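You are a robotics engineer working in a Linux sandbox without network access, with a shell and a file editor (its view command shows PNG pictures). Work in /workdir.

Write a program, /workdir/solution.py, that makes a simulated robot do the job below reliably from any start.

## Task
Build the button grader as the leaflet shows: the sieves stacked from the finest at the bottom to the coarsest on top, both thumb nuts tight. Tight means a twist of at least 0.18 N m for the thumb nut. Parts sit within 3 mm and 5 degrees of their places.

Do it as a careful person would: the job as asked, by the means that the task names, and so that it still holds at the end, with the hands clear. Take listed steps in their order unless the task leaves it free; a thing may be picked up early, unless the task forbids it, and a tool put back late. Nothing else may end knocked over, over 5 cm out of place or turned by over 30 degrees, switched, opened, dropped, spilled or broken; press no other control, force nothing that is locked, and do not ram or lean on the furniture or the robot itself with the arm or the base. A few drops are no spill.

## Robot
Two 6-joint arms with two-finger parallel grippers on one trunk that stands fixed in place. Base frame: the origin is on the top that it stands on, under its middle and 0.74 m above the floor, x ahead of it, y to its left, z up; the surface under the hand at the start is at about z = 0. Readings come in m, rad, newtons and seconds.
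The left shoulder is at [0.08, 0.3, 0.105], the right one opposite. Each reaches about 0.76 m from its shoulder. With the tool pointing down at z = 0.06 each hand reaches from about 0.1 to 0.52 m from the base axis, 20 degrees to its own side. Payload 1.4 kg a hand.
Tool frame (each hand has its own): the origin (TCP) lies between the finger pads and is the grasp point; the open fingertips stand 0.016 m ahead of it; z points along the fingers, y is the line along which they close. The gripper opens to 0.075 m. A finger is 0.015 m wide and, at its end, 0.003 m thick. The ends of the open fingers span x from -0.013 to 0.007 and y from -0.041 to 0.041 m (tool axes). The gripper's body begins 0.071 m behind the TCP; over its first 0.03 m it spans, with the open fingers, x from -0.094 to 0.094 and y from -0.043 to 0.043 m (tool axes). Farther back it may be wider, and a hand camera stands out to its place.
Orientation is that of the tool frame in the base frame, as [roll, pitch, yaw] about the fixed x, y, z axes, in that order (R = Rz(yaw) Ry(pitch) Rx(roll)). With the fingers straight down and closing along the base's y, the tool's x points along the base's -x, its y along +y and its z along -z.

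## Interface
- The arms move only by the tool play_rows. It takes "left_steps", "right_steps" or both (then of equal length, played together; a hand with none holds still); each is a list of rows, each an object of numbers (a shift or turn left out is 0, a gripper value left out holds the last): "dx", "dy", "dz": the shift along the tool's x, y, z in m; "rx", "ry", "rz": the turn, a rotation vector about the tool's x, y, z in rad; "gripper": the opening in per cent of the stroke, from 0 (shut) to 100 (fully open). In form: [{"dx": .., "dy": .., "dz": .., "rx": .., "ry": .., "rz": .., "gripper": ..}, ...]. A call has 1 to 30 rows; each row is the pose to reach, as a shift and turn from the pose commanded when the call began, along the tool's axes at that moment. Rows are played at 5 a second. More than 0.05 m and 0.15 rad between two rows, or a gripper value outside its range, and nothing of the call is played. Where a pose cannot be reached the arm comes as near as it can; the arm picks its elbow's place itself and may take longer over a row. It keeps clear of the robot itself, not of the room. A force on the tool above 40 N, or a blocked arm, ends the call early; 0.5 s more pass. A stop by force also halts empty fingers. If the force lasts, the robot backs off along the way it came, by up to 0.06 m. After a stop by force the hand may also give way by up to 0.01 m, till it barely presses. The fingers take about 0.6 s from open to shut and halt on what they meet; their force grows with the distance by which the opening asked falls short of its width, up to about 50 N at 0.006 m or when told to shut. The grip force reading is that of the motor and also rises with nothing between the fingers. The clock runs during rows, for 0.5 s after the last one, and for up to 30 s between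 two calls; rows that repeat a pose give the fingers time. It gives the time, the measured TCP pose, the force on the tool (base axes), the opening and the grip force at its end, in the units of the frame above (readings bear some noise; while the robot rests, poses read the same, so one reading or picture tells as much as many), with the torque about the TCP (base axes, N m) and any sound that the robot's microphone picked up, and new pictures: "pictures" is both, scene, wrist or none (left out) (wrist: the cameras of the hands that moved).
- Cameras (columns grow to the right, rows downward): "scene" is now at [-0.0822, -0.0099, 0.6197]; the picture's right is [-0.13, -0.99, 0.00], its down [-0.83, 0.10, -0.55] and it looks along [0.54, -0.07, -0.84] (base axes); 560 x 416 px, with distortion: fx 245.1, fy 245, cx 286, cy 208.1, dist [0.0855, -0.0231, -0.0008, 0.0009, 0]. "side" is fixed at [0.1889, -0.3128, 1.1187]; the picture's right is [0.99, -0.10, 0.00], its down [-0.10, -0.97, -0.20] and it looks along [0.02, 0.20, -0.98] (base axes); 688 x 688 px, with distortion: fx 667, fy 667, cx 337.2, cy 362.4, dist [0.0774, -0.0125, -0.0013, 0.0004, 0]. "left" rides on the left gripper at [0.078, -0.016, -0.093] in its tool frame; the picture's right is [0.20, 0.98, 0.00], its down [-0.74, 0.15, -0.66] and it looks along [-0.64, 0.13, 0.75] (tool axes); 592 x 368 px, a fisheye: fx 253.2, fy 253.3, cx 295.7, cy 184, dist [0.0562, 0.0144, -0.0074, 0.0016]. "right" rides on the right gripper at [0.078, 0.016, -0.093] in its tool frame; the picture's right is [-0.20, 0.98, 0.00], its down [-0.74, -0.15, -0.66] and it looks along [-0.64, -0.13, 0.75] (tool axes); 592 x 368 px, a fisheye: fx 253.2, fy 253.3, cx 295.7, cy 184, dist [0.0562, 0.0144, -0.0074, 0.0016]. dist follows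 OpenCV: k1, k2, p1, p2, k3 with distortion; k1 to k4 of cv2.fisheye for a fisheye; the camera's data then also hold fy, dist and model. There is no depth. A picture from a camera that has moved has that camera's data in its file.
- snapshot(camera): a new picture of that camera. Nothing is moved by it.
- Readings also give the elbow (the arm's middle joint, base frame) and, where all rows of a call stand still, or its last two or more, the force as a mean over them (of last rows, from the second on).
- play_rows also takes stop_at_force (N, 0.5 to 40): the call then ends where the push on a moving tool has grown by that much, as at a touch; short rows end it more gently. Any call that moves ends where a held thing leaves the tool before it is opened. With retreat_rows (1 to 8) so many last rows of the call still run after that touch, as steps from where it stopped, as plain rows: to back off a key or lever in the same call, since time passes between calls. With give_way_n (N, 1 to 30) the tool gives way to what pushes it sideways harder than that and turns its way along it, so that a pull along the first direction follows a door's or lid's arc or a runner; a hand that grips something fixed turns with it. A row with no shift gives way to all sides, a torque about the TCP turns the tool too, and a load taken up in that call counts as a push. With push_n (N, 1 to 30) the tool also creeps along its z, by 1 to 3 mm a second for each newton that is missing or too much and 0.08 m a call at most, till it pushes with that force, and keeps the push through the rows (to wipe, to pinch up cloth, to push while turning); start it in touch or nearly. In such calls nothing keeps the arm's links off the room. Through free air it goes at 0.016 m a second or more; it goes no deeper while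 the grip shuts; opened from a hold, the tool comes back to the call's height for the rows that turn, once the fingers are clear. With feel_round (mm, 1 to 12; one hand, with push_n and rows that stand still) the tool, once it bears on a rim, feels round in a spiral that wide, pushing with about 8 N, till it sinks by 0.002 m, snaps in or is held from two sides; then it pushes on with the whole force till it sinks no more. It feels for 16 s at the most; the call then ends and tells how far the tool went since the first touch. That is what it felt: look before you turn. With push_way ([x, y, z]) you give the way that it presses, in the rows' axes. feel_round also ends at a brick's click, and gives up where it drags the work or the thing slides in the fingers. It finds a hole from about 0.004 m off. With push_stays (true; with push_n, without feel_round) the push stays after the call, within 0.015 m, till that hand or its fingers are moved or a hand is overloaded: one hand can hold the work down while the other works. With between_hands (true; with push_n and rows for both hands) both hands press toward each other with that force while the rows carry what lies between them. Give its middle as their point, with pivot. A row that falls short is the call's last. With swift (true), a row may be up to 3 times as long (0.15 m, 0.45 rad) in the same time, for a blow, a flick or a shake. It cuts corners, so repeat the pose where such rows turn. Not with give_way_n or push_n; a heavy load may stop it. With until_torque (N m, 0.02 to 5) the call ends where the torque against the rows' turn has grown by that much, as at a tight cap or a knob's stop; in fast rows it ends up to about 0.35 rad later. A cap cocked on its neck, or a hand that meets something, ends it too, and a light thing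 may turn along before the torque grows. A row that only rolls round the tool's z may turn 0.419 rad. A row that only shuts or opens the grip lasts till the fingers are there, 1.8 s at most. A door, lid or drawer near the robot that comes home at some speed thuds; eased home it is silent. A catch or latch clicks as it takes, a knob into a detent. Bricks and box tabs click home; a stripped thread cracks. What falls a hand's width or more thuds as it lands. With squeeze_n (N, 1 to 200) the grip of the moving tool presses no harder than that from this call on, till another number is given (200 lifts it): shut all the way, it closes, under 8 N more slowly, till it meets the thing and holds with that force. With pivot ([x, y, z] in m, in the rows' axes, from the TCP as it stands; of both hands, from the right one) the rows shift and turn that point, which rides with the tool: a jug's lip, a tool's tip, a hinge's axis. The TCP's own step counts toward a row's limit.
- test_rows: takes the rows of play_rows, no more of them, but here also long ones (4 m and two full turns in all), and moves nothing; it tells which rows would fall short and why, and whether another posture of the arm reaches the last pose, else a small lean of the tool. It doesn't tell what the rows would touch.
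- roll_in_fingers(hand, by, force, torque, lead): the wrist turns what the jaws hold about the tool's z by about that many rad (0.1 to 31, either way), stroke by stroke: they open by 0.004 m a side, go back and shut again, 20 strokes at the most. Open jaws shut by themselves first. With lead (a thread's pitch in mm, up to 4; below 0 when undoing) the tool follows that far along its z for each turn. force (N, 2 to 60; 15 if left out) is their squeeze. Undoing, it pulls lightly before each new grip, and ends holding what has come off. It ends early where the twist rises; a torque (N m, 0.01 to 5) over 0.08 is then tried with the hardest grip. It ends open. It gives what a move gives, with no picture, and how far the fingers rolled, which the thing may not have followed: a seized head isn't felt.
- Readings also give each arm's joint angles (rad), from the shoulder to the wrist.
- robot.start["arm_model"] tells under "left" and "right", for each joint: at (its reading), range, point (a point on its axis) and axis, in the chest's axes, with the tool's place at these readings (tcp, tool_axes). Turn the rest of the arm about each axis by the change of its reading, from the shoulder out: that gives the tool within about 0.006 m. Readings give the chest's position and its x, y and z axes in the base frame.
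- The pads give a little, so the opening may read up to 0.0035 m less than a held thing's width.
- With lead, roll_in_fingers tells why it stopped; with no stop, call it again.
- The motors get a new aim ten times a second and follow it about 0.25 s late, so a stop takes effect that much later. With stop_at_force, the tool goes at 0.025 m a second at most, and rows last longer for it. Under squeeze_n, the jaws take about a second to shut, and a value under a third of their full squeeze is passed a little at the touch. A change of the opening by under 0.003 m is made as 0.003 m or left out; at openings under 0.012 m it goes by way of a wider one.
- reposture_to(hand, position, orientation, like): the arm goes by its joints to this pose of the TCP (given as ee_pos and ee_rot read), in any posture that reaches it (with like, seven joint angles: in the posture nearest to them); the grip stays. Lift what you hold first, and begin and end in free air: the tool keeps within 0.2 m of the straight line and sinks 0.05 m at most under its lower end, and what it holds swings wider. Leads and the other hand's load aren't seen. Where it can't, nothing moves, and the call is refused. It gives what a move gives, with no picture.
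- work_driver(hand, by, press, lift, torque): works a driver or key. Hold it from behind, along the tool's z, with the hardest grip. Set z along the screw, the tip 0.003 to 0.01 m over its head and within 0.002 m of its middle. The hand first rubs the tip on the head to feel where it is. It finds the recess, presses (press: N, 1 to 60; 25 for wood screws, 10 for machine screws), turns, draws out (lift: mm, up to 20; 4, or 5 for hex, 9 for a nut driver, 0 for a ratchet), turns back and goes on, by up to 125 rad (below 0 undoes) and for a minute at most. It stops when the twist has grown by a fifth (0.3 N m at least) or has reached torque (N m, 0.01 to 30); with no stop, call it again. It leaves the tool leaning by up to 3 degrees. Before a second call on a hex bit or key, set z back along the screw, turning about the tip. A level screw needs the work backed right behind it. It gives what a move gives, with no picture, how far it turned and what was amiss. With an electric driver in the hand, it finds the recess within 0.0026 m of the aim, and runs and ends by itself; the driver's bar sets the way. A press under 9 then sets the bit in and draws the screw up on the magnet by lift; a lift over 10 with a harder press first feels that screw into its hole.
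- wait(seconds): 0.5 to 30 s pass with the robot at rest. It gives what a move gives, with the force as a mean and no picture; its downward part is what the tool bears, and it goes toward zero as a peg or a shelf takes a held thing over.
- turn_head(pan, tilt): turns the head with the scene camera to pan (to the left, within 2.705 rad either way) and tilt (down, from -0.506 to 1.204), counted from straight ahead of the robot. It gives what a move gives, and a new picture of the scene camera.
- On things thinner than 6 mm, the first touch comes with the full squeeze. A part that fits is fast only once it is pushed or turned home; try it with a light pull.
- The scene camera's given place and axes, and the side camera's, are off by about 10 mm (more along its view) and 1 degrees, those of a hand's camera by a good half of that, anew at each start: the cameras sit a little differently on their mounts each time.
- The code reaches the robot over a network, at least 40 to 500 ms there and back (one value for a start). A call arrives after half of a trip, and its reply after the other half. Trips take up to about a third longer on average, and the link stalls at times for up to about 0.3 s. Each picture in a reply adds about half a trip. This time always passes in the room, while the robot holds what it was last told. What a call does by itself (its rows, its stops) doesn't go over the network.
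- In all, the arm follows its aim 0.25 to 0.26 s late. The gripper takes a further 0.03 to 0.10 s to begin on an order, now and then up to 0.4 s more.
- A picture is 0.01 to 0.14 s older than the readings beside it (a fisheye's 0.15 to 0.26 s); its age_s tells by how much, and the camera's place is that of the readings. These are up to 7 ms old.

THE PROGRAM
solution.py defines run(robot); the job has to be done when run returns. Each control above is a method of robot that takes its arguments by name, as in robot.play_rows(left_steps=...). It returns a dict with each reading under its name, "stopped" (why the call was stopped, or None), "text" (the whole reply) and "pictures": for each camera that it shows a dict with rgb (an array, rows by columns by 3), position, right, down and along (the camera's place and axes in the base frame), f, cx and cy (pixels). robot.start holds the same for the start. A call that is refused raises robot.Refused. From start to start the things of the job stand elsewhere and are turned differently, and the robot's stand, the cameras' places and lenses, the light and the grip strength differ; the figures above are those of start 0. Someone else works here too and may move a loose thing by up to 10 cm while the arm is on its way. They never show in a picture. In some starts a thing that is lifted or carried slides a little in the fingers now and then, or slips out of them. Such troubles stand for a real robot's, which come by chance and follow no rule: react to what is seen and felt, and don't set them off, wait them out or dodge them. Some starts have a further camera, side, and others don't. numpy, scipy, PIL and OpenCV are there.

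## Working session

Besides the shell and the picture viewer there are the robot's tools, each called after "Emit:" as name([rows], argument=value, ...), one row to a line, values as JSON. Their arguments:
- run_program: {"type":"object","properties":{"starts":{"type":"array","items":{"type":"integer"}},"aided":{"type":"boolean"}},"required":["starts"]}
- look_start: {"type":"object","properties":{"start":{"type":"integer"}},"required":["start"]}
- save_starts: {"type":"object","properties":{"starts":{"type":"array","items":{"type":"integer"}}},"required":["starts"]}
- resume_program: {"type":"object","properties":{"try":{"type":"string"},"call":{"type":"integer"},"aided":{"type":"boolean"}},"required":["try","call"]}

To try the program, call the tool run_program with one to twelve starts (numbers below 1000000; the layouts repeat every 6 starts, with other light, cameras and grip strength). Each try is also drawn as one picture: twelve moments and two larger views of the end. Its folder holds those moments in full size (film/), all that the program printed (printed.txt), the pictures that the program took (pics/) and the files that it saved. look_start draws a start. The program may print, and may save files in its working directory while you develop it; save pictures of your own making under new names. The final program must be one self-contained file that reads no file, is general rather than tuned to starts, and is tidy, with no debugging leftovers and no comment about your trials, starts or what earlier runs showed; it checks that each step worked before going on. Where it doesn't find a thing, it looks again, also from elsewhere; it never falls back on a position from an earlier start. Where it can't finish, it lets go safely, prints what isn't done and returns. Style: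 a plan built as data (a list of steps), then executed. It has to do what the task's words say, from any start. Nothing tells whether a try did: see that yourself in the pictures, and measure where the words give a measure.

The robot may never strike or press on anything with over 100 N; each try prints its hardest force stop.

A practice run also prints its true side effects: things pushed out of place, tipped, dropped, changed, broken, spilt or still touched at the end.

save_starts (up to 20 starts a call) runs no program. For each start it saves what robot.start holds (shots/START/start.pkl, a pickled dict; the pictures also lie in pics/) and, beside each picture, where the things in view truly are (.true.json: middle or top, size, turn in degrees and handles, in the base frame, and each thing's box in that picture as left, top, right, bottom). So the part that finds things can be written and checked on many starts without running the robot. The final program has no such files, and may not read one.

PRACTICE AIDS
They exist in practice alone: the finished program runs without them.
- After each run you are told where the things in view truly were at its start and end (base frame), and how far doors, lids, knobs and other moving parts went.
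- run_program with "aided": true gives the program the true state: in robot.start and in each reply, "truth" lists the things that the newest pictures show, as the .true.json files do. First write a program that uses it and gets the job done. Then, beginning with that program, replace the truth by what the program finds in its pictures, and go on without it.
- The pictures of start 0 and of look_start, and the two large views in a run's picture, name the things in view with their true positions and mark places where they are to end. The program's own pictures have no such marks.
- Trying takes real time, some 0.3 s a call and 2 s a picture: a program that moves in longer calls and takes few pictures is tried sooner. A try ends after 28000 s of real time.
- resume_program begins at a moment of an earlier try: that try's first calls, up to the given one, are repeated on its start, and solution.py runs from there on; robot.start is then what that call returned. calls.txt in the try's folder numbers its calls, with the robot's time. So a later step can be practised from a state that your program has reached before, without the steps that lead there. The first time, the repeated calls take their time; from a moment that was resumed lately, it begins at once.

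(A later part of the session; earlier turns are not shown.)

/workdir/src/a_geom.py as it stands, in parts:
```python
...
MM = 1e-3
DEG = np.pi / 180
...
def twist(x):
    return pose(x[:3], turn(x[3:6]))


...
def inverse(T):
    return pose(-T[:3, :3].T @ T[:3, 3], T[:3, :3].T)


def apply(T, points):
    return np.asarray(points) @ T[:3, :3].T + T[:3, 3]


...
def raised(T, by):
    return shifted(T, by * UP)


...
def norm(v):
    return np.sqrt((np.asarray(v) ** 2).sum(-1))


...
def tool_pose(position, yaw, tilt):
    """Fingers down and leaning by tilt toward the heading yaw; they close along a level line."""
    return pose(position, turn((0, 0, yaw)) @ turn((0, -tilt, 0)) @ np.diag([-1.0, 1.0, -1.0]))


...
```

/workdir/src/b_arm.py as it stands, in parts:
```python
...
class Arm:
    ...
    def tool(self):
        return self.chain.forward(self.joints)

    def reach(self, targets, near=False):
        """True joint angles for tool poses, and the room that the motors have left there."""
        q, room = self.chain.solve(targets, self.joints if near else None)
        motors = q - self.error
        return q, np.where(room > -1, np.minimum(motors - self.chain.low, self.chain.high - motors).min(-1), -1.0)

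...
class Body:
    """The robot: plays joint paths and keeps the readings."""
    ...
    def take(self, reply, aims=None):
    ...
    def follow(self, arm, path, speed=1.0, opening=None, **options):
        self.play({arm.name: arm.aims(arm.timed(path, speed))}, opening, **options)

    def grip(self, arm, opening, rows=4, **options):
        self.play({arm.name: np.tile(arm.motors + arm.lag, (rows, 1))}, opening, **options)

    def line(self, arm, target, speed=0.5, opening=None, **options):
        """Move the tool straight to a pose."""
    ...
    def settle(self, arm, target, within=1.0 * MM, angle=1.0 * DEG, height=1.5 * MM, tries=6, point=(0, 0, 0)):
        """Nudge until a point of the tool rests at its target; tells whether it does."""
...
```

```bash
cd /workdir && cat src/b_arm.py && cat src/z_exp.py
```

```text
# ---------------------------------------------------------------- the arms

JOINTS = [0, 1, 3, 4, 5, 6]
FRICTION_LAG = np.array([0.4, 0.85, 0.95, 1.3, 1.05, 0.7]) * DEG
FULL_OPENING = 0.075


class Chain:
    """Kinematics of one arm, for many postures at once."""

    def __init__(self, model, chest):
        self.home = np.array(model["at"])[JOINTS]
        self.low, self.high = np.array(model["range"])[JOINTS].T
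        self.points = apply(chest, np.array(model["point"])[JOINTS])
        self.axes = unit(np.array(model["axis"])[JOINTS] @ chest[:3, :3].T)
        self.tool = chest @ pose(model["tcp"], nearest_rotation(np.array(model["tool_axes"]).T))
        self.cross = np.array([np.cross(np.eye(3), a) for a in self.axes])
        self.foot = self.points[0, :2]

    def links(self, q):
        q = np.atleast_2d(q) - self.home
        frames, T = [], np.eye(4)
        for j, K in enumerate(self.cross):
            R = np.eye(3) + np.sin(q[:, j, None, None]) * K + (1 - np.cos(q[:, j, None, None])) * (K @ K)
            step = np.zeros((len(q), 4, 4))
            step[:, :3, :3], step[:, :3, 3], step[:, 3, 3] = R, self.points[j] - R @ self.points[j], 1
            T = T @ step
            frames.append(T)
        return np.stack(frames, 1)

    def forward(self, q):
        T = self.links(q)[:, 5] @ self.tool
        return T[0] if np.ndim(q) == 1 else T

    def jacobian(self, q):
        """Tool poses, and the TCP's shift and turn (base axes) per joint."""
        L = self.links(q)
        T = L[:, 5] @ self.tool
        axes = np.einsum("njab,jb->nja", L[:, :, :3, :3], self.axes)
        points = np.einsum("njab,jb->nja", L[:, :, :3, :3], self.points) + L[:, :, :3, 3]
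        return T, np.concatenate([np.cross(axes, T[:, None, :3, 3] - points), axes], 2).transpose(0, 2, 1)

    def seed(self, T):
        away = T[:, :2, 3] - self.foot
        heading = np.arctan2(away[:, 1], away[:, 0])
        q = np.tile([0.0, 0.2, 1.5, 1.1, np.pi / 2, 0.0], (len(T), 1))
        q[:, 0] = heading * np.sign(self.axes[0, 2])
        roll = wrap(np.arctan2(-T[:, 0, 1], T[:, 1, 1]) - heading)
        q[:, 5] = np.clip(roll * np.sign(self.axes[5, 2]), -2.0, 2.0)
        return q

    def solve(self, targets, seed=None):
        """Joint angles for tool poses, and how far inside the joints' ranges each lies (below 0: out of reach)."""
        T = np.reshape(targets, (-1, 4, 4))
        q = self.seed(T) if seed is None else np.tile(seed, (len(T), 1))
        weight = np.r_[1, 1, 1, 0.25, 0.25, 0.25]
        for _ in range(25):
            F, J = self.jacobian(q)
            error = np.hstack([T[:, :3, 3] - F[:, :3, 3], turn_of(T[:, :3, :3] @ F[:, :3, :3].transpose(0, 2, 1))])
            error, J = error * weight, J * weight[:, None]
            if np.abs(error).max() < 1e-6:
                break
            Jt = J.transpose(0, 2, 1)
            step = np.linalg.solve(Jt @ J + 1e-5 * np.eye(6), Jt @ error[..., None])[..., 0]
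            q = np.clip(q + step / np.maximum(1, np.abs(step).max(1, keepdims=True) / 0.4), self.low - 0.3, self.high + 0.3)
        room = np.where(norm(error) < 2e-4, np.minimum(q - self.low, self.high - q).min(1), -1.0)
        return (q[0], room[0]) if np.ndim(targets) == 2 else (q, room)


class Arm:
    """One arm: its readings, its calibration, and rows that make up for the joints' friction."""

    def __init__(self, name, start):
        self.name = name
        self.side = 1 if name == "left" else -1
        self.chain = Chain(start["arm_model"][name], pose(start["chest position"], np.array(start["chest axes"]).T))
        self.offset = np.zeros(6)
        self.play = np.zeros(6)
        self.lag = np.zeros(6)
        along, right = unit(np.array([-0.643, 0.133 * self.side, 0.754])), np.array([0.203 * self.side, 0.979, 0.0])
        self.mount = pose((0.0775, -0.016 * self.side, -0.0935),
                          nearest_rotation(np.column_stack([right, np.cross(along, right), along])))
        self.held = None
        self.motors = None
        self.read(start)

    def read(self, reply):
        name = self.name
        T = pose(reply[name + "_ee_pos"], Rotation.from_euler("xyz", reply[name + "_ee_rot"]).as_matrix())
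        self.motors = self.chain.solve(T, np.array(reply[name + "_joint angles"])[JOINTS])[0]
        self.opening = reply[name + "_opening"]
        self.force = np.array(reply[name + "_wrist_force"])
        self.torque = np.array(reply[name + "_torque"])

    @property
    def error(self):
        return self.offset + self.play

    @property
    def joints(self):
        return self.motors + self.error

    @property
    def tool(self):
        return self.chain.forward(self.joints)

    def reach(self, targets, near=False):
        """True joint angles for tool poses, and the room that the motors have left there."""
        q, room = self.chain.solve(targets, self.joints if near else None)
        motors = q - self.error
        return q, np.where(room > -1, np.minimum(motors - self.chain.low, self.chain.high - motors).min(-1), -1.0)

    def aims(self, path, slack=0.06 * DEG):
        """Motor aims that lead each joint along the path by its friction lag."""
        aims, lag, last = [], self.lag.copy(), self.joints
        for q in path:
            way = np.where(np.abs(q - last) > slack, np.sign(q - last), 0)
            lag = np.where(way == 0, lag, way * np.maximum(FRICTION_LAG, way * lag))
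            last = np.where(way == 0, last, q)
            aims.append(np.clip(last - self.error + lag, self.chain.low + 0.002, self.chain.high - 0.002))
        return np.array(aims)

    def rows(self, aims, openings=None):
        start = inverse(self.chain.forward(self.motors + self.lag))
        rows = [dict(zip(("dx", "dy", "dz", "rx", "ry", "rz"), map(float, twist_of(start @ T))))
                for T in self.chain.forward(aims)]
        if openings is not None:
            for row, opening in zip(rows, np.broadcast_to(openings, len(rows))):
                row["gripper"] = float(np.clip(100 * opening / FULL_OPENING, 0, 100))
        return rows

    def spans(self, path):
        """The length of each leg of a joint path, in rows at full speed."""
        T = self.chain.forward(np.asarray(path))
        angles = norm(turn_of(T[1:, :3, :3] @ T[:-1, :3, :3].transpose(0, 2, 1)))
        return np.max([norm(np.diff(T[:, :3, 3], axis=0)) / 0.032, angles / 0.095,
                       np.abs(np.diff(path, axis=0)).max(1) / 0.12], axis=0)

    def timed(self, path, speed=1.0):
        """A joint path cut into rows, eased in and out."""
        path = np.vstack([self.joints, path])
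        fine = np.vstack([between(a, b, 9)[:-1] for a, b in zip(path, path[1:])] + [path[-1]])
        length = np.r_[0, np.cumsum(self.spans(fine) + 1e-9)] / speed
        count = int(np.ceil(length[-1] + min(2.0, 2 * length[-1])))
        pace = np.minimum(1.0, (1 + np.minimum(np.arange(count), np.arange(count)[::-1])) / 3)
        at = np.cumsum(pace) / pace.sum() * length[-1]
        return np.stack([np.interp(at, length, fine[:, j]) for j in range(6)], 1)


class Body:
    """The robot: plays joint paths and keeps the readings."""

    def __init__(self, robot):
        self.robot = robot
        self.arms = {name: Arm(name, robot.start) for name in HANDS}
        self.on_move = lambda arm, travel: None
        self.stopped = None

    def take(self, reply, aims=None):
        self.stopped = reply.get("stopped")
        for name, arm in self.arms.items():
            if name + "_ee_pos" not in reply:
                continue
            before, aim = arm.motors, arm.motors + arm.lag
            arm.read(reply)
            travel = np.abs(arm.motors - before)
            if aims and name in aims:
                aim = aims[name][-1]
                travel = np.abs(np.diff(np.vstack([before, aims[name][:-1] - arm.lag, arm.motors]), axis=0)).sum(0)
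            arm.lag = np.zeros(6) if self.stopped and aims and name in aims else aim - arm.motors
            self.on_move(arm, travel)
        return reply

    def play(self, aims, openings=None, **options):
        """Play motor aims, given by hand, in as many calls as they need."""
        count = max(len(a) for a in aims.values())
        aims = {name: np.vstack([a] + [a[-1]] * (count - len(a))) for name, a in aims.items()}
        openings = None if openings is None else np.broadcast_to(openings, count)
        for part in np.array_split(np.arange(count), -(-count // 30)):
            now = {name: a[part] for name, a in aims.items()}
            steps = {name + "_steps": self.arms[name].rows(a, None if openings is None else openings[part])
                     for name, a in now.items()}
            self.take(self.robot.play_rows(**steps, **options), now)
            if self.stopped:
                break

    def follow(self, arm, path, speed=1.0, opening=None, **options):
        self.play({arm.name: arm.aims(arm.timed(path, speed))}, opening, **options)

    def grip(self, arm, opening, rows=4, **options):
        self.play({arm.name: np.tile(arm.motors + arm.lag, (rows, 1))}, opening, **options)

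    def line(self, arm, target, speed=0.5, opening=None, **options):
        """Move the tool straight to a pose."""
        start = arm.tool
        x = twist_of(inverse(start) @ target)
        count = int(2 + norm(x[:3]) / 0.015 + norm(x[3:]) / 0.1)
        path, room = arm.reach(np.array([start @ twist(x * t) for t in np.linspace(0, 1, count)[1:]]), near=True)
        if room.min() < -2 * DEG:
            raise Trouble(f"the {arm.name} hand cannot reach that far")
        self.follow(arm, path, speed, opening, **options)

    def nudge(self, arm, target, point, firmness, vigour):
        """Move the few joints that best cancel a small miss, and leave all joints unloaded."""
        T, J = (a[0] for a in arm.chain.jacobian(arm.joints))
        J[:3] += np.cross(J[3:].T, T[:3, :3] @ point).T
        miss = np.r_[apply(target, point) - apply(T, point), turn_of(target[:3, :3] @ T[:3, :3].T)] * firmness
        J = J * firmness[:, None]
        best = (np.inf, None)
        for count in (1, 2, 3, 4, 6):
            for some in map(list, itertools.combinations(range(6), count)):
                step = np.zeros(6)
                step[some] = np.linalg.lstsq(J[:, some], miss, rcond=None)[0]
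                scatter = (J[:, some] ** 2).sum(0) @ (0.13 * DEG + 0.1 * np.abs(step[some])) ** 2
                best = min(best, (((J @ step - miss) ** 2).sum() + scatter, step), key=lambda b: b[0])
        step, start = best[1], arm.motors
        push = start + step + np.sign(step) * FRICTION_LAG * vigour
        ramp = between(start + arm.lag, push, 2 + int(np.abs(push - start - arm.lag).max() / (2 * DEG)))[1:]
        self.play({arm.name: np.clip(np.vstack([ramp, push, push, start + step]), arm.chain.low, arm.chain.high)})
        moved = (arm.motors - start) * np.sign(step)
        return np.where(step == 0, vigour, np.clip(vigour + 0.6 * (np.abs(step) - moved) / FRICTION_LAG, 0.5, 2.0))

    def settle(self, arm, target, within=1.0 * MM, angle=1.0 * DEG, height=1.5 * MM, tries=6, point=(0, 0, 0)):
        """Nudge until a point of the tool rests at its target; tells whether it does."""
        firmness = 1 / np.array([within, within, height, angle, angle, angle])
        vigour = np.ones(6)
        for attempt in range(tries + 1):
            T = arm.tool
            miss = apply(target, point) - apply(T, point)
            if norm(miss[:2]) < within and abs(miss[2]) < height and norm(turn_of(target[:3, :3] @ T[:3, :3].T)) < angle:
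                return True
            if attempt < tries:
                vigour = self.nudge(arm, target, np.array(point, float), firmness, vigour)
        return False


import pickle
def run(robot):
    b = Body(robot); arm=b.arms['left']; rng=np.random.default_rng(0)
    np.set_printoptions(precision=2,suppress=True,linewidth=200)
    def err(T): 
        C=arm.tool; return np.r_[(C[:3,3]-T[:3,3])*1000, turn_of(C[:3,:3]@T[:3,:3].T)/DEG]
    old=b.nudge; e=[]
    def nud(*a):
        r=old(*a); e.append(err(a[1])); return r
    b.nudge=nud
    for k in range(16):
        T=tool_pose([0.27+rng.uniform(-.03,.03),0.12+rng.uniform(-.03,.03),0.22+rng.uniform(-.02,.02)],rng.uniform(-1,-.3),30*DEG)
        q,room=arm.reach(T); b.follow(arm,[q]); e[:]=[err(T)]
        ok=b.settle(arm,T,0.4*MM,tries=10)
        b.take(robot.wait(seconds=1)); e1=err(T)
        T2=raised(T,-0.003); b.line(arm,T2,0.2); e2=err(T2)
        print(ok,[round(float(norm(x[:2])),1) for x in e], 'wait',e1[:3], 'down',e2[:3])
```

```bash
cd /workdir && cat dev/cam0.py dev/trk0.py dev/finger_ba.py dev/campose.py dev/errfit.py dev/base.py mont.py
```

```text
import cv2
class Lens:
    def __init__(self, p):
        self.f = np.array([p['f'], p.get('fy', p['f'])]); self.c = np.array([p['cx'], p['cy']])
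        self.k = np.array(p.get('dist', np.zeros(5)), float); self.fisheye = p.get('model') == 'fisheye'
    def project(self, P):
        x, y, z = P[..., 0], P[..., 1], P[..., 2]; k = self.k
        if self.fisheye:
            r = np.hypot(x, y) + 1e-12; t = np.minimum(np.arctan2(r, z), 1.9); s = t * t
            d = t * (1 + s * (k[0] + s * (k[1] + s * (k[2] + s * k[3])))) / r
            return np.stack([x * d, y * d], -1) * self.f + self.c
        z = np.maximum(z, 1e-3); x, y = x / z, y / z; s = np.minimum(x * x + y * y, 4.0)
        d = 1 + s * (k[0] + s * (k[1] + s * k[4]))
        return np.stack([x * d + 2 * k[2] * x * y + k[3] * (s + 2 * x * x), y * d + k[2] * (s + 2 * y * y) + 2 * k[3] * x * y], -1) * self.f + self.c
    def rays(self, uv):
        uv = np.asarray(uv, float); m = (uv - self.c) / self.f; k = self.k
        if self.fisheye:
            r = np.linalg.norm(m, axis=-1) + 1e-12; t = r.copy()
            for _ in range(12):
                s = t * t; t = r / (1 + s * (k[0] + s * (k[1] + s * (k[2] + s * k[3]))))
            return np.concatenate([m * (np.sin(t) / r)[..., None], np.cos(t)[..., None]], -1)
        P = np.concatenate([m, np.ones(m.shape[:-1] + (1,))], -1)
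        for _ in range(12):
            P[..., :2] += (uv - self.project(P)) / self.f
        return P / np.linalg.norm(P, axis=-1, keepdims=True)
def cam_pose(p):
    u, _, v = np.linalg.svd(np.column_stack([p['right'], p['down'], p['along']]))
    return pose(p['position'], u @ v)
def inv(T): return pose(-T[:3, :3].T @ T[:3, 3], T[:3, :3].T)
def apply(T, P): return np.asarray(P) @ T[:3, :3].T + T[:3, 3]
def twist(x): return pose(x[:3], rotv(x[3:6]))
def sample(img, uv):
    sh = uv.shape[:-1]; m = uv.reshape(sh[0], -1, 2).astype(np.float32)
    o = cv2.remap(img, m[..., 0], m[..., 1], cv2.INTER_LINEAR, borderMode=cv2.BORDER_REPLICATE)
    return o.reshape(sh + img.shape[2:])
class Shape:
    def __init__(self, tubes=(), boxes=(), step=0.004):
        self.tubes, self.boxes = list(tubes), list(boxes)
        rows = []
        for x, y, ri, ro, z0, z1 in self.tubes:
            for r, s in ((ro, 1), (ri, -1)):
                if r <= 0: continue
                n = int(max(20, 2 * np.pi * r / step)); a = np.arange(n) * 2 * np.pi / n
                u = np.stack([np.cos(a), np.sin(a), 0 * a], 1)
                for z, w in ((z0, -1), (z1, 1)):
                    rows.append(np.hstack([u * r + [x, y, z], s * u, np.tile([0, 0, w], (n, 1))]))
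        for lo, hi in self.boxes:
            lo, hi = np.array(lo), np.array(hi); E = np.eye(3)
            for k in range(3):
                i, j = (k + 1) % 3, (k + 2) % 3; n = int(max(3, (hi[k] - lo[k]) / step)); t = (np.arange(n) + 0.5) / n
                for si in (-1, 1):
                    for sj in (-1, 1):
                        P = np.zeros((n, 3)); P[:, k] = lo[k] + t * (hi[k] - lo[k]); P[:, i] = (hi if si > 0 else lo)[i]; P[:, j] = (hi if sj > 0 else lo)[j]
                        rows.append(np.hstack([P, np.tile(si * E[i], (n, 1)), np.tile(sj * E[j], (n, 1))]))
        E = np.vstack(rows); self.P, self.N1, self.N2 = E[:, :3], E[:, 3:6], E[:, 6:]
        self.step = step
    def blocks(self, eye, P, shrink=2e-4):
        d = P - eye; hit = np.zeros(len(P), bool); d = np.where(np.abs(d) < 1e-9, 1e-9, d)
        for x, y, ri, ro, z0, z1 in self.tubes:
            a, b = (z0 + shrink - eye[2]) / d[:, 2], (z1 - shrink - eye[2]) / d[:, 2]
            t0, t1 = np.maximum(np.minimum(a, b), 0), np.minimum(np.maximum(a, b), 1)
            e = eye[:2] - [x, y]; h = d[:, :2]
            tc = np.clip(-(h @ e) / (h * h).sum(1), t0, np.maximum(t0, t1))
            rad = lambda t: np.linalg.norm(e + t[:, None] * h, axis=1)
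            hit |= (t0 < t1) & (rad(tc) < ro - shrink) & (np.maximum(rad(t0), rad(t1)) > (ri + shrink if ri else -1))
        for lo, hi in self.boxes:
            a, b = (np.array(lo) + shrink - eye) / d, (np.array(hi) - shrink - eye) / d
            hit |= np.maximum(np.minimum(a, b).max(1), 0) < np.minimum(np.maximum(a, b).min(1), 1)
        return hit
    def outline(self, eye):
        v = eye - self.P; v /= np.linalg.norm(v, axis=1)[:, None]
        a, b = (v * self.N1).sum(1), (v * self.N2).sum(1)
        m = a * b < 0
        P, Tg, O = [self.P[m]], [np.cross(self.N1[m], self.N2[m])], [self.N1[m] + self.N2[m]]
        for x, y, ri, ro, z0, z1 in self.tubes:
            e = eye[:2] - [x, y]; D = np.linalg.norm(e)
            if D > ro * 1.02:
                n = int(max(2, (z1 - z0) / self.step)); z = z0 + (np.arange(n) + 0.5) / n * (z1 - z0)
                for s in (-1, 1):
                    an = np.arctan2(e[1], e[0]) + s * np.arccos(ro / D); u = np.array([np.cos(an), np.sin(an), 0])
                    P.append(np.outer(z, [0, 0, 1]) + u * ro + [x, y, 0]); Tg.append(np.tile([0, 0, 1.], (n, 1))); O.append(np.tile(u, (n, 1)))
        P, Tg, O = np.vstack(P), np.vstack(Tg), np.vstack(O)
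        v = P - eye; O2 = np.cross(Tg, v); O2 /= np.linalg.norm(O2, axis=1)[:, None]; O2 *= np.sign((O2 * O).sum(1))[:, None]
        Q = P + O2 * 0.006 * np.linalg.norm(v, axis=1)[:, None]
        ok = ~self.blocks(eye, P) & ~self.blocks(eye, eye + (Q - eye) * 4)
        return P[ok], Tg[ok], O2[ok]
FINGER = np.array([[[6.6, -2.8, 15.3], [7.0, -7.5, -11.6], [7.1, -25.5, -54.0], [6.1, -25.8, -61.1], [-4.2, 0.7, 16.1], [-52.8, -2.5, -38.4]],
                   [[7.0, 3.5, 12.3], [7.4, 7.4, -11.9], [7.0, 23.3, -49.1], [5.8, 24.2, -68.5], [-4.1, -0.5, 15.2], [-52.5, 2.4, -38.6]]]) / 1000
def finger_mask(lens, M, op, h, shape, grow=4):
    m = np.zeros(shape[:2], np.uint8)
    for s in (-1, 1):
        V = np.array([[7, 0, 16], [7, 3, 16], [-4, 0, 16], [-4, 3, 16], [7, 7.5, -12], [7, 0, -12], [-30, 7.5, -12], [7, 26, -54], [7, 26, -71], [7, 0, -71], [-53, 2, -38], [-60, 2, -71], [-50, 26, -60]]) / 1000
        V[:, 1] = s * (V[:, 1] + op / 2)
        for part in (V[:7], V[4:]):
            t = np.linspace(0, 1, 5)[:, None, None, None]
            W = (part[:, None] * t + part[None] * (1 - t)).reshape(-1, 3)
            cv2.fillConvexPoly(m, cv2.convexHull(lens.project(apply(inv(M), W)).round().astype(np.int32)), 1)
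    y = np.linspace(-0.07, 0.07, 15)
    top = lens.project(apply(inv(M), np.stack([0 * y + 0.007, y, 0 * y - 0.064], 1)))
    cv2.fillPoly(m, [np.vstack([top, [top[-1, 0], 900], [top[0, 0], 900]]).astype(np.int32)], 1)
    return cv2.dilate(m, np.ones((2 * grow + 1,) * 2, np.uint8))
def chroma(img):
    l = np.log(img + 6.0)
    return np.stack([l[..., 0] - l[..., 1], l[..., 2] - l[..., 1], l.mean(-1)], -1)
from base import *
import sys
sys.path.insert(0,'.')
data=[]
for s in range(4):
    L=pickle.load(open(f'runs/004_start{s}/log.pkl','rb'))
    F=[d for d in L if d.get('tag')=='finger']
    for h in ('left','right'):
        M=inv(read_pose(F[0],h))@cam_pose(F[0]['pictures'][h])
        data.append((h,M,[(d[h+'_opening'],cv2.GaussianBlur(d['pictures'][h]['rgb'].astype(np.float32).mean(2),(0,0),0.6)) for d in F[:4]]))
lens=Lens(F[0]['pictures']['left'])
obs={'tip':[(-1,75,321,77),(1,75,622,129),(-1,38,393,89),(1,38,557,116),(1,0,481,102),(-1,0,470,102)],
'K1':[(-1,75,270,137),(1,75,666,200),(-1,38,354,153),(1,38,594,190),(-1,0,446,170),(1,0,506,178)],
'K2':[(-1,75,95,285),(1,75,778,345),(-1,38,195,312),(1,38,703,345),(-1,0,322,335),(1,0,606,345)],
'B':[(-1,75,74,326),(1,75,810,438),(-1,38,180,352),(1,38,731,446),(-1,0,312,378),(1,0,624,452)],
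'tb':[(-1,75,328,97),(1,75,601,160),(1,38,539,146),(-1,38,400,105)],
'bb':[(-1,75,275,415),(1,75,575,417),(1,38,511,412),(-1,38,343,410)],}
C=data[0][1]@twist(np.array([2.6,.4,.35,0,0,0])/1000)
V=np.zeros((2,6,3))
for j,s in enumerate((-1,1)):
    for i,n in enumerate(obs):
        def res(p): return np.concatenate([lens.project(apply(inv(C),[p[0],p[1]+s*o/2000,p[2]]))-[u/2+60,v/2+100] for ss,o,u,v in obs[n] if ss==s])
        V[j,i]=least_squares(res,[0,0,-0.02]).x
V[0,4]=[-0.0018,-0.0002,0.0136]; V[0,5]=V[1,5]*[1,-1,1]
print(V*1000)
SEG=[(0,1,1),(1,2,1),(2,3,1),(4,5,-1)]
def model(V,op,h):
    A=[];B=[];S=[]
    for j,s in enumerate((-1,1)):
        for a,b,sg in SEG:
            if a==4 and op<0.03: continue
            t=np.linspace(0.15,0.85,{0:8,1:14,2:4,4:14}[a])[:,None]
            P=V[j,a]*(1-t)+V[j,b]*t+[0,s*op/2,0]
            A.append(P);B.append(P+0.01*(V[j,b]-V[j,a]));S.append(np.full(len(P),sg*s))
    A=np.concatenate(A);B=np.concatenate(B);S=np.concatenate(S)
    if h=='right': A=A*[1,-1,1];B=B*[1,-1,1];S=-S
    return A,B,S
def measure(img,uv,n,reach):
    t=np.arange(-reach-1,reach+1.01,0.5)
    pr=sample(img,uv[:,None]+t[None,:,None]*n[:,None])
    g=pr[:,3:]-pr[:,:-3]; tt=(t[3:]+t[:-3])/2
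    g=g/(0.5*(pr[:,3:]+pr[:,:-3])+60) if reach>4 else g
    k=np.clip(g.argmax(1),1,g.shape[1]-2); i=np.arange(len(k))
    a,b,c=g[i,k-1],g[i,k],g[i,k+1]
    off=tt[k]+0.25*(a-c)/np.minimum(a-2*b+c,-1e-6)
    ok=(b>(0.2 if reach>4 else 25))&(b>=a)&(b>=c)&(uv[:,1]<362)
    return uv+off[:,None]*n,ok
X=np.zeros((len(data),6))
def meas_all(reach):
    out=[]
    for ci,(h,M,ims) in enumerate(data):
        Ci=inv(M@twist(X[ci]))
        for op,img in ims:
            A,B,S=model(V,op,h); a=lens.project(apply(Ci,A)); d=lens.project(apply(Ci,B))-a; d/=np.linalg.norm(d,axis=1)[:,None]
            n=np.stack([d[:,1],-d[:,0]],1)*S[:,None]
            e,ok=measure(img,a,n,reach); out.append((ci,op,e,n,ok))
    return out
V0=V.copy()
for it,reach in enumerate([40,30,20,12,8,5,3,2,2,2]):
    ms=meas_all(reach); free=it>=4
    def res(x):
        Xc=x[:48].reshape(8,6); Vv=x[48:].reshape(2,6,3) if free else V
        r=[(Xc/[.004,.004,.009,.01,.01,.01]).ravel()*0.5,((Vv-V0)/0.004).ravel()*0.5]
        for ci,op,e,n,ok in ms:
            A,_,_=model(Vv,op,data[ci][0]); a=lens.project(apply(inv(data[ci][1]@twist(Xc[ci])),A))
            r.append((((a-e)*n).sum(1))[ok])
        return np.concatenate(r)
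    x0=np.r_[X.ravel(),V.ravel()] if free else X.ravel()
    r=least_squares(res,x0,loss='soft_l1',f_scale=max(0.4,reach/8),x_scale=0.001,max_nfev=12)
    X=r.x[:48].reshape(8,6)
    if free: V=r.x[48:].reshape(2,6,3)
    print(reach,len(r.fun),np.median(np.abs(r.fun[84:])),np.sqrt(np.mean(r.fun[84:]**2)))
print(X*[1000,1000,1000,57.3,57.3,57.3]); print(V*1000)
pickle.dump((V,X),open('dev/finger.pkl','wb'))
from base import *
import sys, json
sys.path.insert(0,'.')
REF={'yellow':(200,160,20),'green':(30,110,40),'white':(190,190,190),'blue':(25,55,150),'orange':(190,90,30),'red':(150,30,35),'bar':(150,110,65),'nut':(150,115,25),'base':(50,70,62),'lid':(115,122,128),'pan':(95,100,105)}
def feat(img):
    s=img.sum(-1)+30
    return np.stack([(img[...,0]-img[...,1])/s,(img[...,2]-img[...,1])/s],-1)
def like(F,name):
    c=feat(np.array(REF[name],np.float32)); sg=0.035+0.2*np.linalg.norm(c)
    return np.exp(-0.5*((F-c)**2).sum(-1)/sg**2).astype(np.float32)
SIEVE=Shape([(0,0,0.047,0.05,0.004,0.03),(0,0,0.042,0.0462,0.0,0.005)])
def things(s):
    t=json.load(open(f'shots/{s}/pics/000_scene.true.json'))['things']
    sv=[x for x in t if x['name']=='sieve']; assert len(sv)==6
    return {n:np.array(x['centre'][:2]+[0]) for n,x in zip(['yellow','green','white','blue','orange','red'],sv)}
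def edges(img,uv,n,reach,mode):
    t=np.arange(-reach-1.5,reach+1.51,0.5); tg=np.stack([-n[:,1],n[:,0]],1)
    pr=sum(sample(img,uv[:,None]+t[None,:,None]*n[:,None]+k*tg[:,None]) for k in (-1,0,1))/3
    g=pr[:,:-3]-pr[:,3:]; tt=(t[3:]+t[:-3])/2
    if mode=='rgb': g=np.linalg.norm(g,axis=-1)
    k=np.clip((g*(1-0.4*(tt/(reach+1))**2)).argmax(1),1,g.shape[1]-2); i=np.arange(len(k))
    a,b,c=g[i,k-1],g[i,k],g[i,k+1]
    off=tt[k]+np.clip(0.25*(a-c)/np.minimum(a-2*b+c,-1e-6),-.5,.5)
    return off,(b>(12 if mode=='rgb' else 0.12))&(b>=a)&(b>=c)
def fit_cam(p,C,objs,mask,shape=SIEVE):
    lens=Lens(p); img=cv2.GaussianBlur(p['rgb'].astype(np.float32),(0,0),0.6); F=feat(cv2.GaussianBlur(img,(0,0),0.8))
    Lk={n:like(F,n) for n in objs}
    if 'white' in Lk: Lk['white']*=np.clip((img.mean(-1)/np.median(img.mean(-1))-1.0)*4,0,1)
    H,W=img.shape[:2]
    def valid(uv):
        ok=(uv[:,0]>3)&(uv[:,0]<W-4)&(uv[:,1]>3)&(uv[:,1]<H-4)&(np.linalg.norm(uv-lens.c,axis=1)<288)
        q=np.clip(uv.round().astype(int),0,[W-1,H-1]); return ok&(mask[q[:,1],q[:,0]]==0)
    a=np.linspace(0,6.28,30); ring=np.vstack([np.stack([0.0485*np.cos(a),0.0485*np.sin(a),0*a+z],1) for z in (0.028,0.02)])
    Lb={n:cv2.GaussianBlur(Lk[n],(0,0),3) for n in Lk}
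    best=(-1,None)
    for rx in np.arange(-6,6.1,1):
        for ry in np.arange(-6,6.1,1):
            for rz in (-4,0,4):
                Cc=C@twist(np.r_[0,0,0,np.radians([rx,ry,rz])]); sc=0
                for n,c in objs.items():
                    if n=='white': continue
                    uv=lens.project(apply(inv(Cc),ring+c)); sc+=(sample(Lb[n],uv[None])[0]*valid(uv)).sum()
                if sc>best[0]: best=(sc,Cc)
    C0=C; C=best[1]
    for reach,mode in ((14,'l'),(10,'l'),(7,'l'),(5,'l'),(3,'l'),(2.5,'rgb'),(2,'rgb'),(1.5,'rgb')):
        Ps=[];Es=[];Ns=[];who=[]
        for n,c in objs.items():
            P,Tg,O=shape.outline(C[:3,3]-c); P=P+c
            Ci=inv(C); uv=lens.project(apply(Ci,P)); d=lens.project(apply(Ci,P+1e-4*Tg))-uv; o=lens.project(apply(Ci,P+1e-4*O))-uv
            nn=np.stack([d[:,1],-d[:,0]],1); nn/=np.linalg.norm(nn,axis=1)[:,None]; nn*=np.sign((nn*o).sum(1))[:,None]
            ok=valid(uv)&(P[:,2]>0.02)
            if not ok.any(): continue
            P,uv,nn=P[ok],uv[ok],nn[ok]
            off,ok=edges(img if mode=='rgb' else Lk[n],uv,nn,reach,mode)
            Ps.append(P[ok]);Es.append((uv+off[:,None]*nn)[ok]);Ns.append(nn[ok]); who+=[n]*ok.sum()
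        if not Ps: return None
        P,E,N=map(np.vstack,(Ps,Es,Ns))
        if len(P)<30: return None
        def res(x): return ((lens.project(apply(inv(C@twist(x)),P))-E)*N).sum(1)
        r=least_squares(res,np.zeros(6),loss='cauchy',f_scale=reach/4,x_scale=0.001); C=C@twist(r.x)
    cov=np.linalg.inv(r.jac.T@r.jac+1e-3*np.eye(6))*0.25
    return C,len(P),np.median(np.abs(r.fun)),np.sqrt(np.diag(cov)),E,(P,N,who)
if __name__=='__main__':
    V,X=pickle.load(open('dev/finger.pkl','rb'))
    out=[]
    for s in range(4):
        L=pickle.load(open(f'runs/004_start{s}/log.pkl','rb')); objs=things(s)
        if s==1: objs.pop('yellow')
        F0=[d for d in L if d.get('tag')=='finger'][0]
        for hi,h in enumerate(('left','right')):
            M=pose([-0.0024,0,0.0025],np.eye(3))@inv(read_pose(F0,h))@cam_pose(F0['pictures'][h])@twist(X[2*s+hi])
            for d in L:
                if d.get('tag')=='finger': continue
                p=d['pictures'][h]; T=read_pose(d,h)
                r=fit_cam(p,T@M,objs,finger_mask(Lens(p),M,d[h+'_opening'],h,p['rgb'].shape))
                if r is None: continue
                Tt=r[0]@inv(M)
                out.append(dict(s=s,h=h,T=T,Tt=Tt,q=np.array(d[h+'_joint angles']),n=r[1],res=r[2],sd=r[3],tag=d.get('tag'),f=d[h+'_wrist_force'],M=M,C=r[0],E=r[4],PN=r[5],am=L[0]['arm_model'][h]))
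                if s in (0,3) and r[3][3:].max()<0.004: print(s,h[0],f"{str(d.get('tag')):28}",r[1],round(r[2],2),np.round((Tt[:3,3]-T[:3,3])*1000,1),np.round(np.degrees(logr(Tt[:3,:3]@T[:3,:3].T)),1),np.round(r[3].max()*1000,1))
    pickle.dump(out,open('dev/campose.pkl','wb'))
from base import *
out=pickle.load(open('dev/campose.pkl','rb'))
d0=pickle.load(open('shots/0/start.pkl','rb')); lens=Lens(d0['pictures']['left'])
idx=[0,1,3,4,5,6]
def jac(K,q):
    T=np.eye(4); A=[];Pt=[]
    for a,p,d in zip(K.ax,K.pt,q-K.at):
        A.append(T[:3,:3]@a); Pt.append(apply(T,p)); R=rotv(a*d); T=T@pose(p-R@p,R)
    return np.array(A),np.array(Pt),T@K.T0
def grav(K,q):
    A,P,T=jac(K,q)
    ms=[(1,1.47,(P[1]+P[2])/2),(2,0.98,(P[2]+P[3])/2),(3,0.47,P[4]),(4,0.4,P[5]),(5,0.55,apply(T,[-0.04,0,-0.085]))]
    return np.array([sum(m*np.cross(c-P[j],[0,0,-9.81])@A[j] for l,m,c in ms if l>=j) for j in range(6)])
for s in range(4):
  for h in ('left','right'):
    D=[o for o in out if o['s']==s and o['h']==h and o['res']<0.4 and o['n']>70]
    K=Kin(D[0]['am'],np.array([0,0,0.105]))
    fe=np.array([K.fk(o['q'][idx])[:3,3]-o['T'][:3,3] for o in D])
    G=[grav(K,o['q'][idx]) for o in D]; Gm=np.mean(G,0)
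    names=['yellow','green','white','blue','orange','red']
    def cam(o,g,x):
        q=o['q'][idx]; dq=x[:6]+np.r_[0,x[6:9],x[8],0]*(g-Gm)
        return K.fk(q+dq)@inv(K.fk(q))@o['T']@o['M']@twist(x[9:15])
    def pres(o,C,x):
        P,N,who=o['PN']; P=P+np.c_[x[15:27].reshape(6,2),np.full(6,x[27])][[names.index(w) for w in who]]
        return ((lens.project(apply(inv(C),P))-o['E'])*N).sum(1)
    def res(x):
        return np.concatenate([pres(o,cam(o,g,x),x)*0.3 for o,g in zip(D,G)]+[x[:6]/0.05,x[6:9]/0.01,x[9:12]/0.0015,x[12:15]/0.004,x[15:27]/0.0004,x[27:]/0.001])
    r=least_squares(res,np.zeros(28),loss='soft_l1',f_scale=0.5,x_scale=0.001,max_nfev=15); x=r.x
    rm=[np.median(np.abs(pres(o,cam(o,g,x),x))) for o,g in zip(D,G)]
    print(s,h,len(D),'fk err',np.abs(fe).max(0)*1000,'\n  off deg',np.degrees(x[:6]),'sag deg/Nm',np.degrees(x[6:9]),'mount',x[9:12]*1000,np.degrees(x[12:15]),'z',x[27]*1000,'\n  res',np.round(rm,1))
import os
_d=os.path.dirname(__file__)
for f in ('kin0','mv0','cam0','trk0'): exec(open(f'{_d}/{f}.py').read())
np.set_printoptions(precision=3,suppress=True,linewidth=200)
import pickle
import sys, cv2, numpy as np
def mont(files, cols, scale=1.0, out='view/m.png'):
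    ims=[cv2.imread(f) if isinstance(f,str) else f for f in files]
    ims=[cv2.resize(i,None,fx=scale,fy=scale,interpolation=cv2.INTER_CUBIC if scale>1 else cv2.INTER_AREA) for i in ims]
    h=max(i.shape[0] for i in ims); w=max(i.shape[1] for i in ims)
    rows=(len(ims)+cols-1)//cols
    M=np.zeros((rows*h,cols*w,3),np.uint8)
    for k,i in enumerate(ims):
        M[(k//cols)*h:(k//cols)*h+i.shape[0],(k%cols)*w:(k%cols)*w+i.shape[1]]=i
    cv2.imwrite(out,M)
if __name__=='__main__':
    mont(sys.argv[4:],int(sys.argv[2]),float(sys.argv[3]),sys.argv[1])
```

View /workdir/start0/pics/000_scene.png

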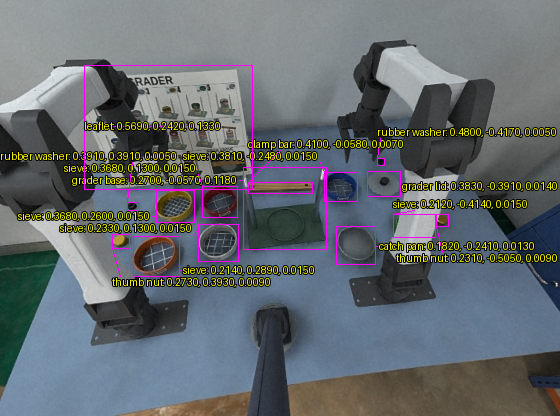

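```bash
cd /workdir && python3 -c "
import json
d=json.load(open('shots/0/pics/000_scene.true.json'))
print(json.dumps(d)[:5000])
"; ls runs runs/*/ | head -60
```

```text
{"time_s": 0.0, "things": [{"name": "grader base", "centre": [0.27, -0.057, 0.118], "size": [0.216, 0.128, 0.237], "yaw": -90.0, "tilt": 0, "foot_top_z": [0.0, 0.237], "box": [243, 167, 326, 249]}, {"name": "catch pan", "centre": [0.182, -0.241, 0.013], "size": [0.1, 0.1, 0.026], "yaw": -84.0, "tilt": 0, "foot_top_z": [0.0, 0.026], "box": [336, 226, 375, 264]}, {"name": "sieve", "centre": [0.368, 0.26, 0.015], "size": [0.1, 0.1, 0.03], "yaw": -117.0, "tilt": 0, "foot_top_z": [0.0, 0.03], "box": [156, 190, 194, 222]}, {"name": "sieve", "centre": [0.212, -0.414, 0.015], "size": [0.1, 0.1, 0.03], "yaw": -89.0, "tilt": 0, "foot_top_z": [0.0, 0.03], "box": [393, 214, 435, 237]}, {"name": "sieve", "centre": [0.233, 0.13, 0.015], "size": [0.1, 0.1, 0.03], "yaw": -99.0, "tilt": 0, "foot_top_z": [0.0, 0.03], "box": [198, 224, 238, 261]}, {"name": "sieve", "centre": [0.381, -0.248, 0.015], "size": [0.1, 0.1, 0.03], "yaw": -93.0, "tilt": 0, "foot_top_z": [0.0, 0.03], "box": [324, 172, 357, 201]}, {"name": "sieve", "centre": [0.214, 0.289, 0.015], "size": [0.1, 0.1, 0.03], "yaw": -74.0, "tilt": 0, "foot_top_z": [0.0, 0.03], "box": [133, 236, 179, 276]}, {"name": "sieve", "centre": [0.368, 0.13, 0.015], "size": [0.1, 0.1, 0.03], "yaw": -72.0, "tilt": 0, "foot_top_z": [0.0, 0.03], "box": [202, 186, 237, 217]}, {"name": "grader lid", "centre": [0.383, -0.391, 0.014], "size": [0.1, 0.1, 0.028], "yaw": -82.0, "tilt": 0, "foot_top_z": [0.0, 0.028], "box": [367, 171, 400, 196]}, {"name": "clamp bar", "centre": [0.41, -0.058, 0.007], "size": [0.208, 0.028, 0.014], "yaw": -95.0, "tilt": 0, "foot_top_z": [0.0, 0.014], "box":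 [248, 182, 312, 193]}, {"name": "rubber washer", "centre": [0.391, 0.391, 0.005], "size": [0.023, 0.023, 0.01], "yaw": -82.0, "tilt": 0, "foot_top_z": [0.0, 0.01], "box": [127, 202, 137, 210]}, {"name": "rubber washer", "centre": [0.48, -0.417, 0.005], "size": [0.023, 0.023, 0.01], "yaw": -75.0, "tilt": 0, "foot_top_z": [0.0, 0.01], "box": [377, 158, 384, 165]}, {"name": "thumb nut", "centre": [0.273, 0.393, 0.009], "size": [0.032, 0.032, 0.018], "yaw": -114.0, "tilt": 0, "foot_top_z": [0.0, 0.018], "box": [112, 234, 129, 248]}, {"name": "thumb nut", "centre": [0.231, -0.505, 0.009], "size": [0.032, 0.032, 0.018], "yaw": -110.0, "tilt": 0, "foot_top_z": [0.0, 0.018], "box": [436, 214, 448, 226]}, {"name": "leaflet", "centre": [0.569, 0.242, 0.133], "size": [0.42, 0.193, 0.265], "yaw": -88.0, "tilt": 0, "foot_top_z": [0.0, 0.265], "box": [84, 65, 252, 189]}]}
runs:
002_start1
003_start0
004_start0
004_start1
004_start2
004_start3
005_start0
005_start3
006_start0
006_start3
007_start0
008_start0

runs/002_start1/:
pics

runs/003_start0/:
calls.txt
film
film.png
pics
printed.txt
solution.py

runs/004_start0/:
calls.txt
film
film.png
log.pkl
pics
printed.txt
solution.py

runs/004_start1/:
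calls.txt
film
film.png
log.pkl
pics
printed.txt
solution.py

runs/004_start2/:
calls.txt
film
film.png
log.pkl
pics
printed.txt
solution.py

runs/004_start3/:
calls.txt
film
film.png
log.pkl
pics
printed.txt
solution.py
```

```bash
cd /workdir && time python3 dev/errfit.py 2>&1 | cut -c1-220; python3 -c "
import pickle,numpy as np
d=pickle.load(open('shots/0/start.pkl','rb'))
print(d.keys()); m=d['arm_model']['left']
for k,v in m.items(): print(k,np.round(v,3).tolist() if not isinstance(v,(str,dict)) else v)
print({k:(v if k!='rgb' else v.shape) for k,v in d['pictures']['left'].items()})
"
```

```text
0 left 23 fk err [0.606 0.419 0.625] 
  off deg [-0.356 -0.464  1.025 -0.135  0.34   2.805] sag deg/Nm [ 0.022 -0.031  0.493] mount [ 0.073  2.069 -3.642] [-0.342 -0.096 -0.147] z -2.794137881419698 
  res [0.6 1.2 0.4 0.4 0.3 0.6 1.  1.1 0.8 0.5 0.5 0.7 0.7 1.3 0.6 1.9 1.8 0.8 0.7 1.6 0.6 0.7 0.8]
0 right 13 fk err [0.434 0.393 0.274] 
  off deg [ 0.384 -1.179  1.911 -1.391  0.864  2.121] sag deg/Nm [0.125 1.196 0.084] mount [-0.566  4.74  -5.407] [-0.383  0.037  0.104] z -1.1959163420368812 
  res [0.7 0.7 0.7 1.3 1.  1.3 0.8 1.3 2.2 0.7 2.7 0.7 0.5]
1 left 17 fk err [0.443 0.405 0.593] 
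  off deg [ 0.043 -0.257  1.826 -1.903  0.486  1.684] sag deg/Nm [0.001 0.069 0.391] mount [ 0.267  4.146 -3.018] [ 0.093 -0.088 -0.106] z -5.008038397887706 
  res [0.8 0.4 0.9 0.6 1.  0.5 0.4 0.6 0.7 0.9 0.8 0.9 0.7 1.3 0.4 0.9 0.4]
1 right 17 fk err [0.363 0.587 0.409] 
  off deg [ 0.356  0.777  0.748  1.593  3.04  -0.215] sag deg/Nm [-0.049  0.438  0.336] mount [-0.849  3.027 -4.258] [-0.172  0.156  0.023] z -6.744325091209514 
  res [0.8 1.4 1.6 0.5 0.6 1.2 0.7 0.9 0.7 1.4 0.7 0.8 0.5 2.3 0.9 1.2 0.7]
2 left 25 fk err [0.469 0.416 0.442] 
  off deg [ 0.7    0.863  0.579 -0.659  1.098 -3.414] sag deg/Nm [-0.138 -0.026 -0.11 ] mount [ 2.838  3.272 -4.667] [-0.25  -0.72   0.184] z -2.1060103956198635 
  res [0.6 0.8 0.5 0.6 0.8 0.4 0.4 1.6 0.5 1.3 0.7 0.8 0.7 0.8 1.1 0.3 2.1 1.2 0.7 0.5 2.2 1.2 0.4 0.9 0.7]
2 right 17 fk err [0.646 0.383 0.529] 
  off deg [ 0.176  0.9    0.828  0.565  1.329 -1.821] sag deg/Nm [-0.216  0.283 -0.049] mount [-3.47   4.754 -6.868] [-0.313  0.908 -0.924] z -2.981102350337392 
  res [0.9 0.5 1.  0.9 1.5 0.8 0.9 1.1 1.4 1.4 0.6 0.5 0.7 2.4 0.9 1.1 0.7]
3 left 25 fk err [0.437 0.475 0.542] 
  off deg [-0.69  -2.538  5.591 -6.857 -1.96  -0.59 ] sag deg/Nm [ 0.238 -0.258  0.288] mount [ 0.052 10.557 -7.878] [ 0.243 -0.112 -0.197] z -4.077572374859879 
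  res [1.1 0.6 0.3 0.9 0.5 0.6 1.1 1.3 0.5 1.3 0.7 0.6 0.7 0.7 0.8 0.9 1.6 0.8 0.5 0.7 0.5 0.8 1.2 0.7 0.5]
3 right 9 fk err [0.327 0.519 0.448] 
  off deg [ 0.601  2.025 -0.748  1.184  1.825 -0.796] sag deg/Nm [-0.222 -0.785 -0.562] mount [  0.085   4.666 -10.22 ] [-0.273 -0.036  0.103] z -0.12524663484753648 
  res [0.8 1.2 0.9 1.1 0.7 3.2 2.2 0.9 0.6]
dict_keys(['stopped', 'text', 'time', 'left_ee_pos', 'left_ee_rot', 'left_wrist_force', 'left_torque', 'left_opening', 'left_grip_force', 'left_joint angles', 'left_elbow', 'right_ee_pos', 'right_ee_rot', 'right_wrist_force', 'right_torque', 'right_opening', 'right_grip_force', 'right_joint angles', 'right_elbow', 'chest position', 'chest axes', 'head pan, tilt', 'pictures', 'arm_model'])
at [0.01, 0.432, 0.0, 1.333, 1.369, 1.549, 0.016]
range [[-2.583, 3.019], [-1.536, 2.059], [0.0, 0.0], [0.035, 3.054], [-1.536, 1.536], [0.035, 3.107], [-2.059, 2.059]]
point [[0.06, 0.3, -0.041], [0.08, 0.3, 0.0], [0.08, 0.3, 0.0], [0.19, 0.299, 0.24], [0.442, 0.296, 0.251], [0.482, 0.296, 0.178], [0.443, 0.295, 0.142]]
axis [[0.0, 0.0, -1.0], [0.011, 1.0, 0.0], [0.0, 0.0, 0.0], [0.011, 1.0, 0.0], [0.011, 1.0, 0.0], [1.0, -0.011, 0.008], [-0.008, 0.022, 1.0]]
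real	0m12.953s
user	0m21.147s
sys	0m0.240s
Traceback (most recent call last):
  File "<string>", line 5, in <module>
    for k,v in m.items(): print(k,np.round(v,3).tolist() if not isinstance(v,(str,dict)) else v)
                                  ~~~~~~~~^^^^^
numpy._core._exceptions._UFuncOutputCastingError: Cannot cast ufunc 'multiply' output from dtype('float64') to dtype('bool') with casting rule 'same_kind'
```

```bash
cd /workdir && cat > dev/xlib.py <<'EOF'

import pickle
np.set_printoptions(precision=1,suppress=True,linewidth=200)
NAMES=['yellow','green','white','blue','orange','red']
class X:
    def __init__(s,robot):
        s.r=robot; s.b=Body(robot); s.L=s.b.arms['left']; s.R=s.b.arms['right']; s.log=[]
        s.L.offset=np.array([-0.356,-0.464,1.025,-0.135,0.34,2.805])*DEG
        s.R.offset=np.array([0.384,-1.179,1.911,-1.391,0.864,2.121])*DEG
    def go(s,arm,T,opening=None,speed=1):
        q,room=arm.reach(T)
        if room<0: print('unreachable',arm.name,T[:3,3]*1000,room)
        s.b.follow(arm,[q],speed,opening)
        if s.b.stopped: print('stopped',s.b.stopped)
    def snap(s,tag,*cams):
        s.b.take(s.r.wait(seconds=0.5)); out=[]
        for c in cams:
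            d=s.r.snapshot(camera=c); out+=d.get('truth',[])
            s.log.append(dict(tag=tag,cam=c,pic=d['pictures'][c],truth=d.get('truth'),tool={h:a.tool for h,a in s.b.arms.items()},motors={h:a.motors for h,a in s.b.arms.items()},opening={h:a.opening for h,a in s.b.arms.items()}))
        return out
    def near(s,truth,name,p):
        c=[t for t in truth if t['name']==name]
        t=min(c,key=lambda t:norm(np.array(t['centre'])-p)); return t
    def save(s): pickle.dump(s.log,open('log.pkl','wb'))
def brief(t): return f"{t['name']} c={t['centre']} size={t['size']} yaw={t['yaw']} tilt={t['tilt']} z={t['foot_top_z']}"
EOF
cat > dev/e1.py <<'EOF'
def run(robot):
    x=X(robot); b,L,R=x.b,x.L,x.R
    try:
        x.go(L,tool_pose([0.36,0.3,0.32],0,45*DEG)); x.go(R,tool_pose([0.36,-0.3,0.32],0,45*DEG))
        x.go(R,tool_pose([0.33,-0.06,0.36],60*DEG,55*DEG))
        for yaw,tilt,roll,op in ((0,45,0,75),(0,45,0,20),(0,45,90,75),(0,45,90,20),(0,45,-90,75),(0,45,-90,20),(-50,85,0,75),(-50,85,0,20)):
            x.go(L,tool_pose([0.40,0.13,0.33],yaw*DEG,tilt*DEG)@twist([0,0,0,0,0,roll*DEG]),op*MM); b.grip(L,op*MM)
            x.snap(f'grip {yaw} {tilt} {roll} {op}','right','scene','side')
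        x.go(L,tool_pose([0.36,0.3,0.32],0,45*DEG),0.03)
        def show(tag,name):
            x.go(L,tool_pose([0.36,0.3,0.32],0,45*DEG))
            for roll,tilt,z in ((0,35,0.33),(-60,35,0.33),(0,35,0.45),(0,90,0.38),(-90,90,0.38),(90,90,0.38)):
                T=tool_pose([0.42,0.10,z],-20*DEG,max(tilt,50 if z>0.4 else 42)*DEG)@twist([0,0,0,0,0,roll*DEG])
                x.go(L,T); tr=x.snap(f'{tag} {roll} {tilt} {z}','right','left')
                t=x.near(tr,name,L.tool[:3,3]); print(tag,apply(inverse(L.tool),t['centre'])*1000,t['tilt'])
            x.go(L,tool_pose([0.36,0.3,0.32],0,45*DEG))
        def pick(tag,name,T,op,squeeze=200):
            x.go(L,raised(T,0.07),op); b.line(L,T); b.settle(L,T); x.snap(tag+' open','left')
            b.grip(L,0,6); print(tag,'opening',L.opening); x.snap(tag+' shut','left')
            b.line(L,raised(T,0.07)); show(tag,name)
            x.go(L,raised(T,0.07)); b.line(L,raised(T,0.002)); b.settle(L,raised(T,0.001)); b.grip(L,op); b.line(L,raised(T,0.07))
        pick('yellow','sieve',tool_pose([0.368,0.26+0.0485,0.022],0,25*DEG),0.03)
        pick('nut','thumb nut',tool_pose([0.273,0.393,0.017],0.4,25*DEG),0.06)
        pick('washer','rubber washer',tool_pose([0.391,0.391,0.017],0.3,25*DEG),0.05)
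    finally: x.save()
EOF
cat > xb.sh <<'EOF'
#!/bin/sh
cat src/a_geom.py src/b_arm.py dev/xlib.py $1 > solution.py
EOF
chmod +x xb.sh; mv src/z_exp.py dev/z_exp_old.py; ./xb.sh dev/e1.py
```

```text
(no output)
```

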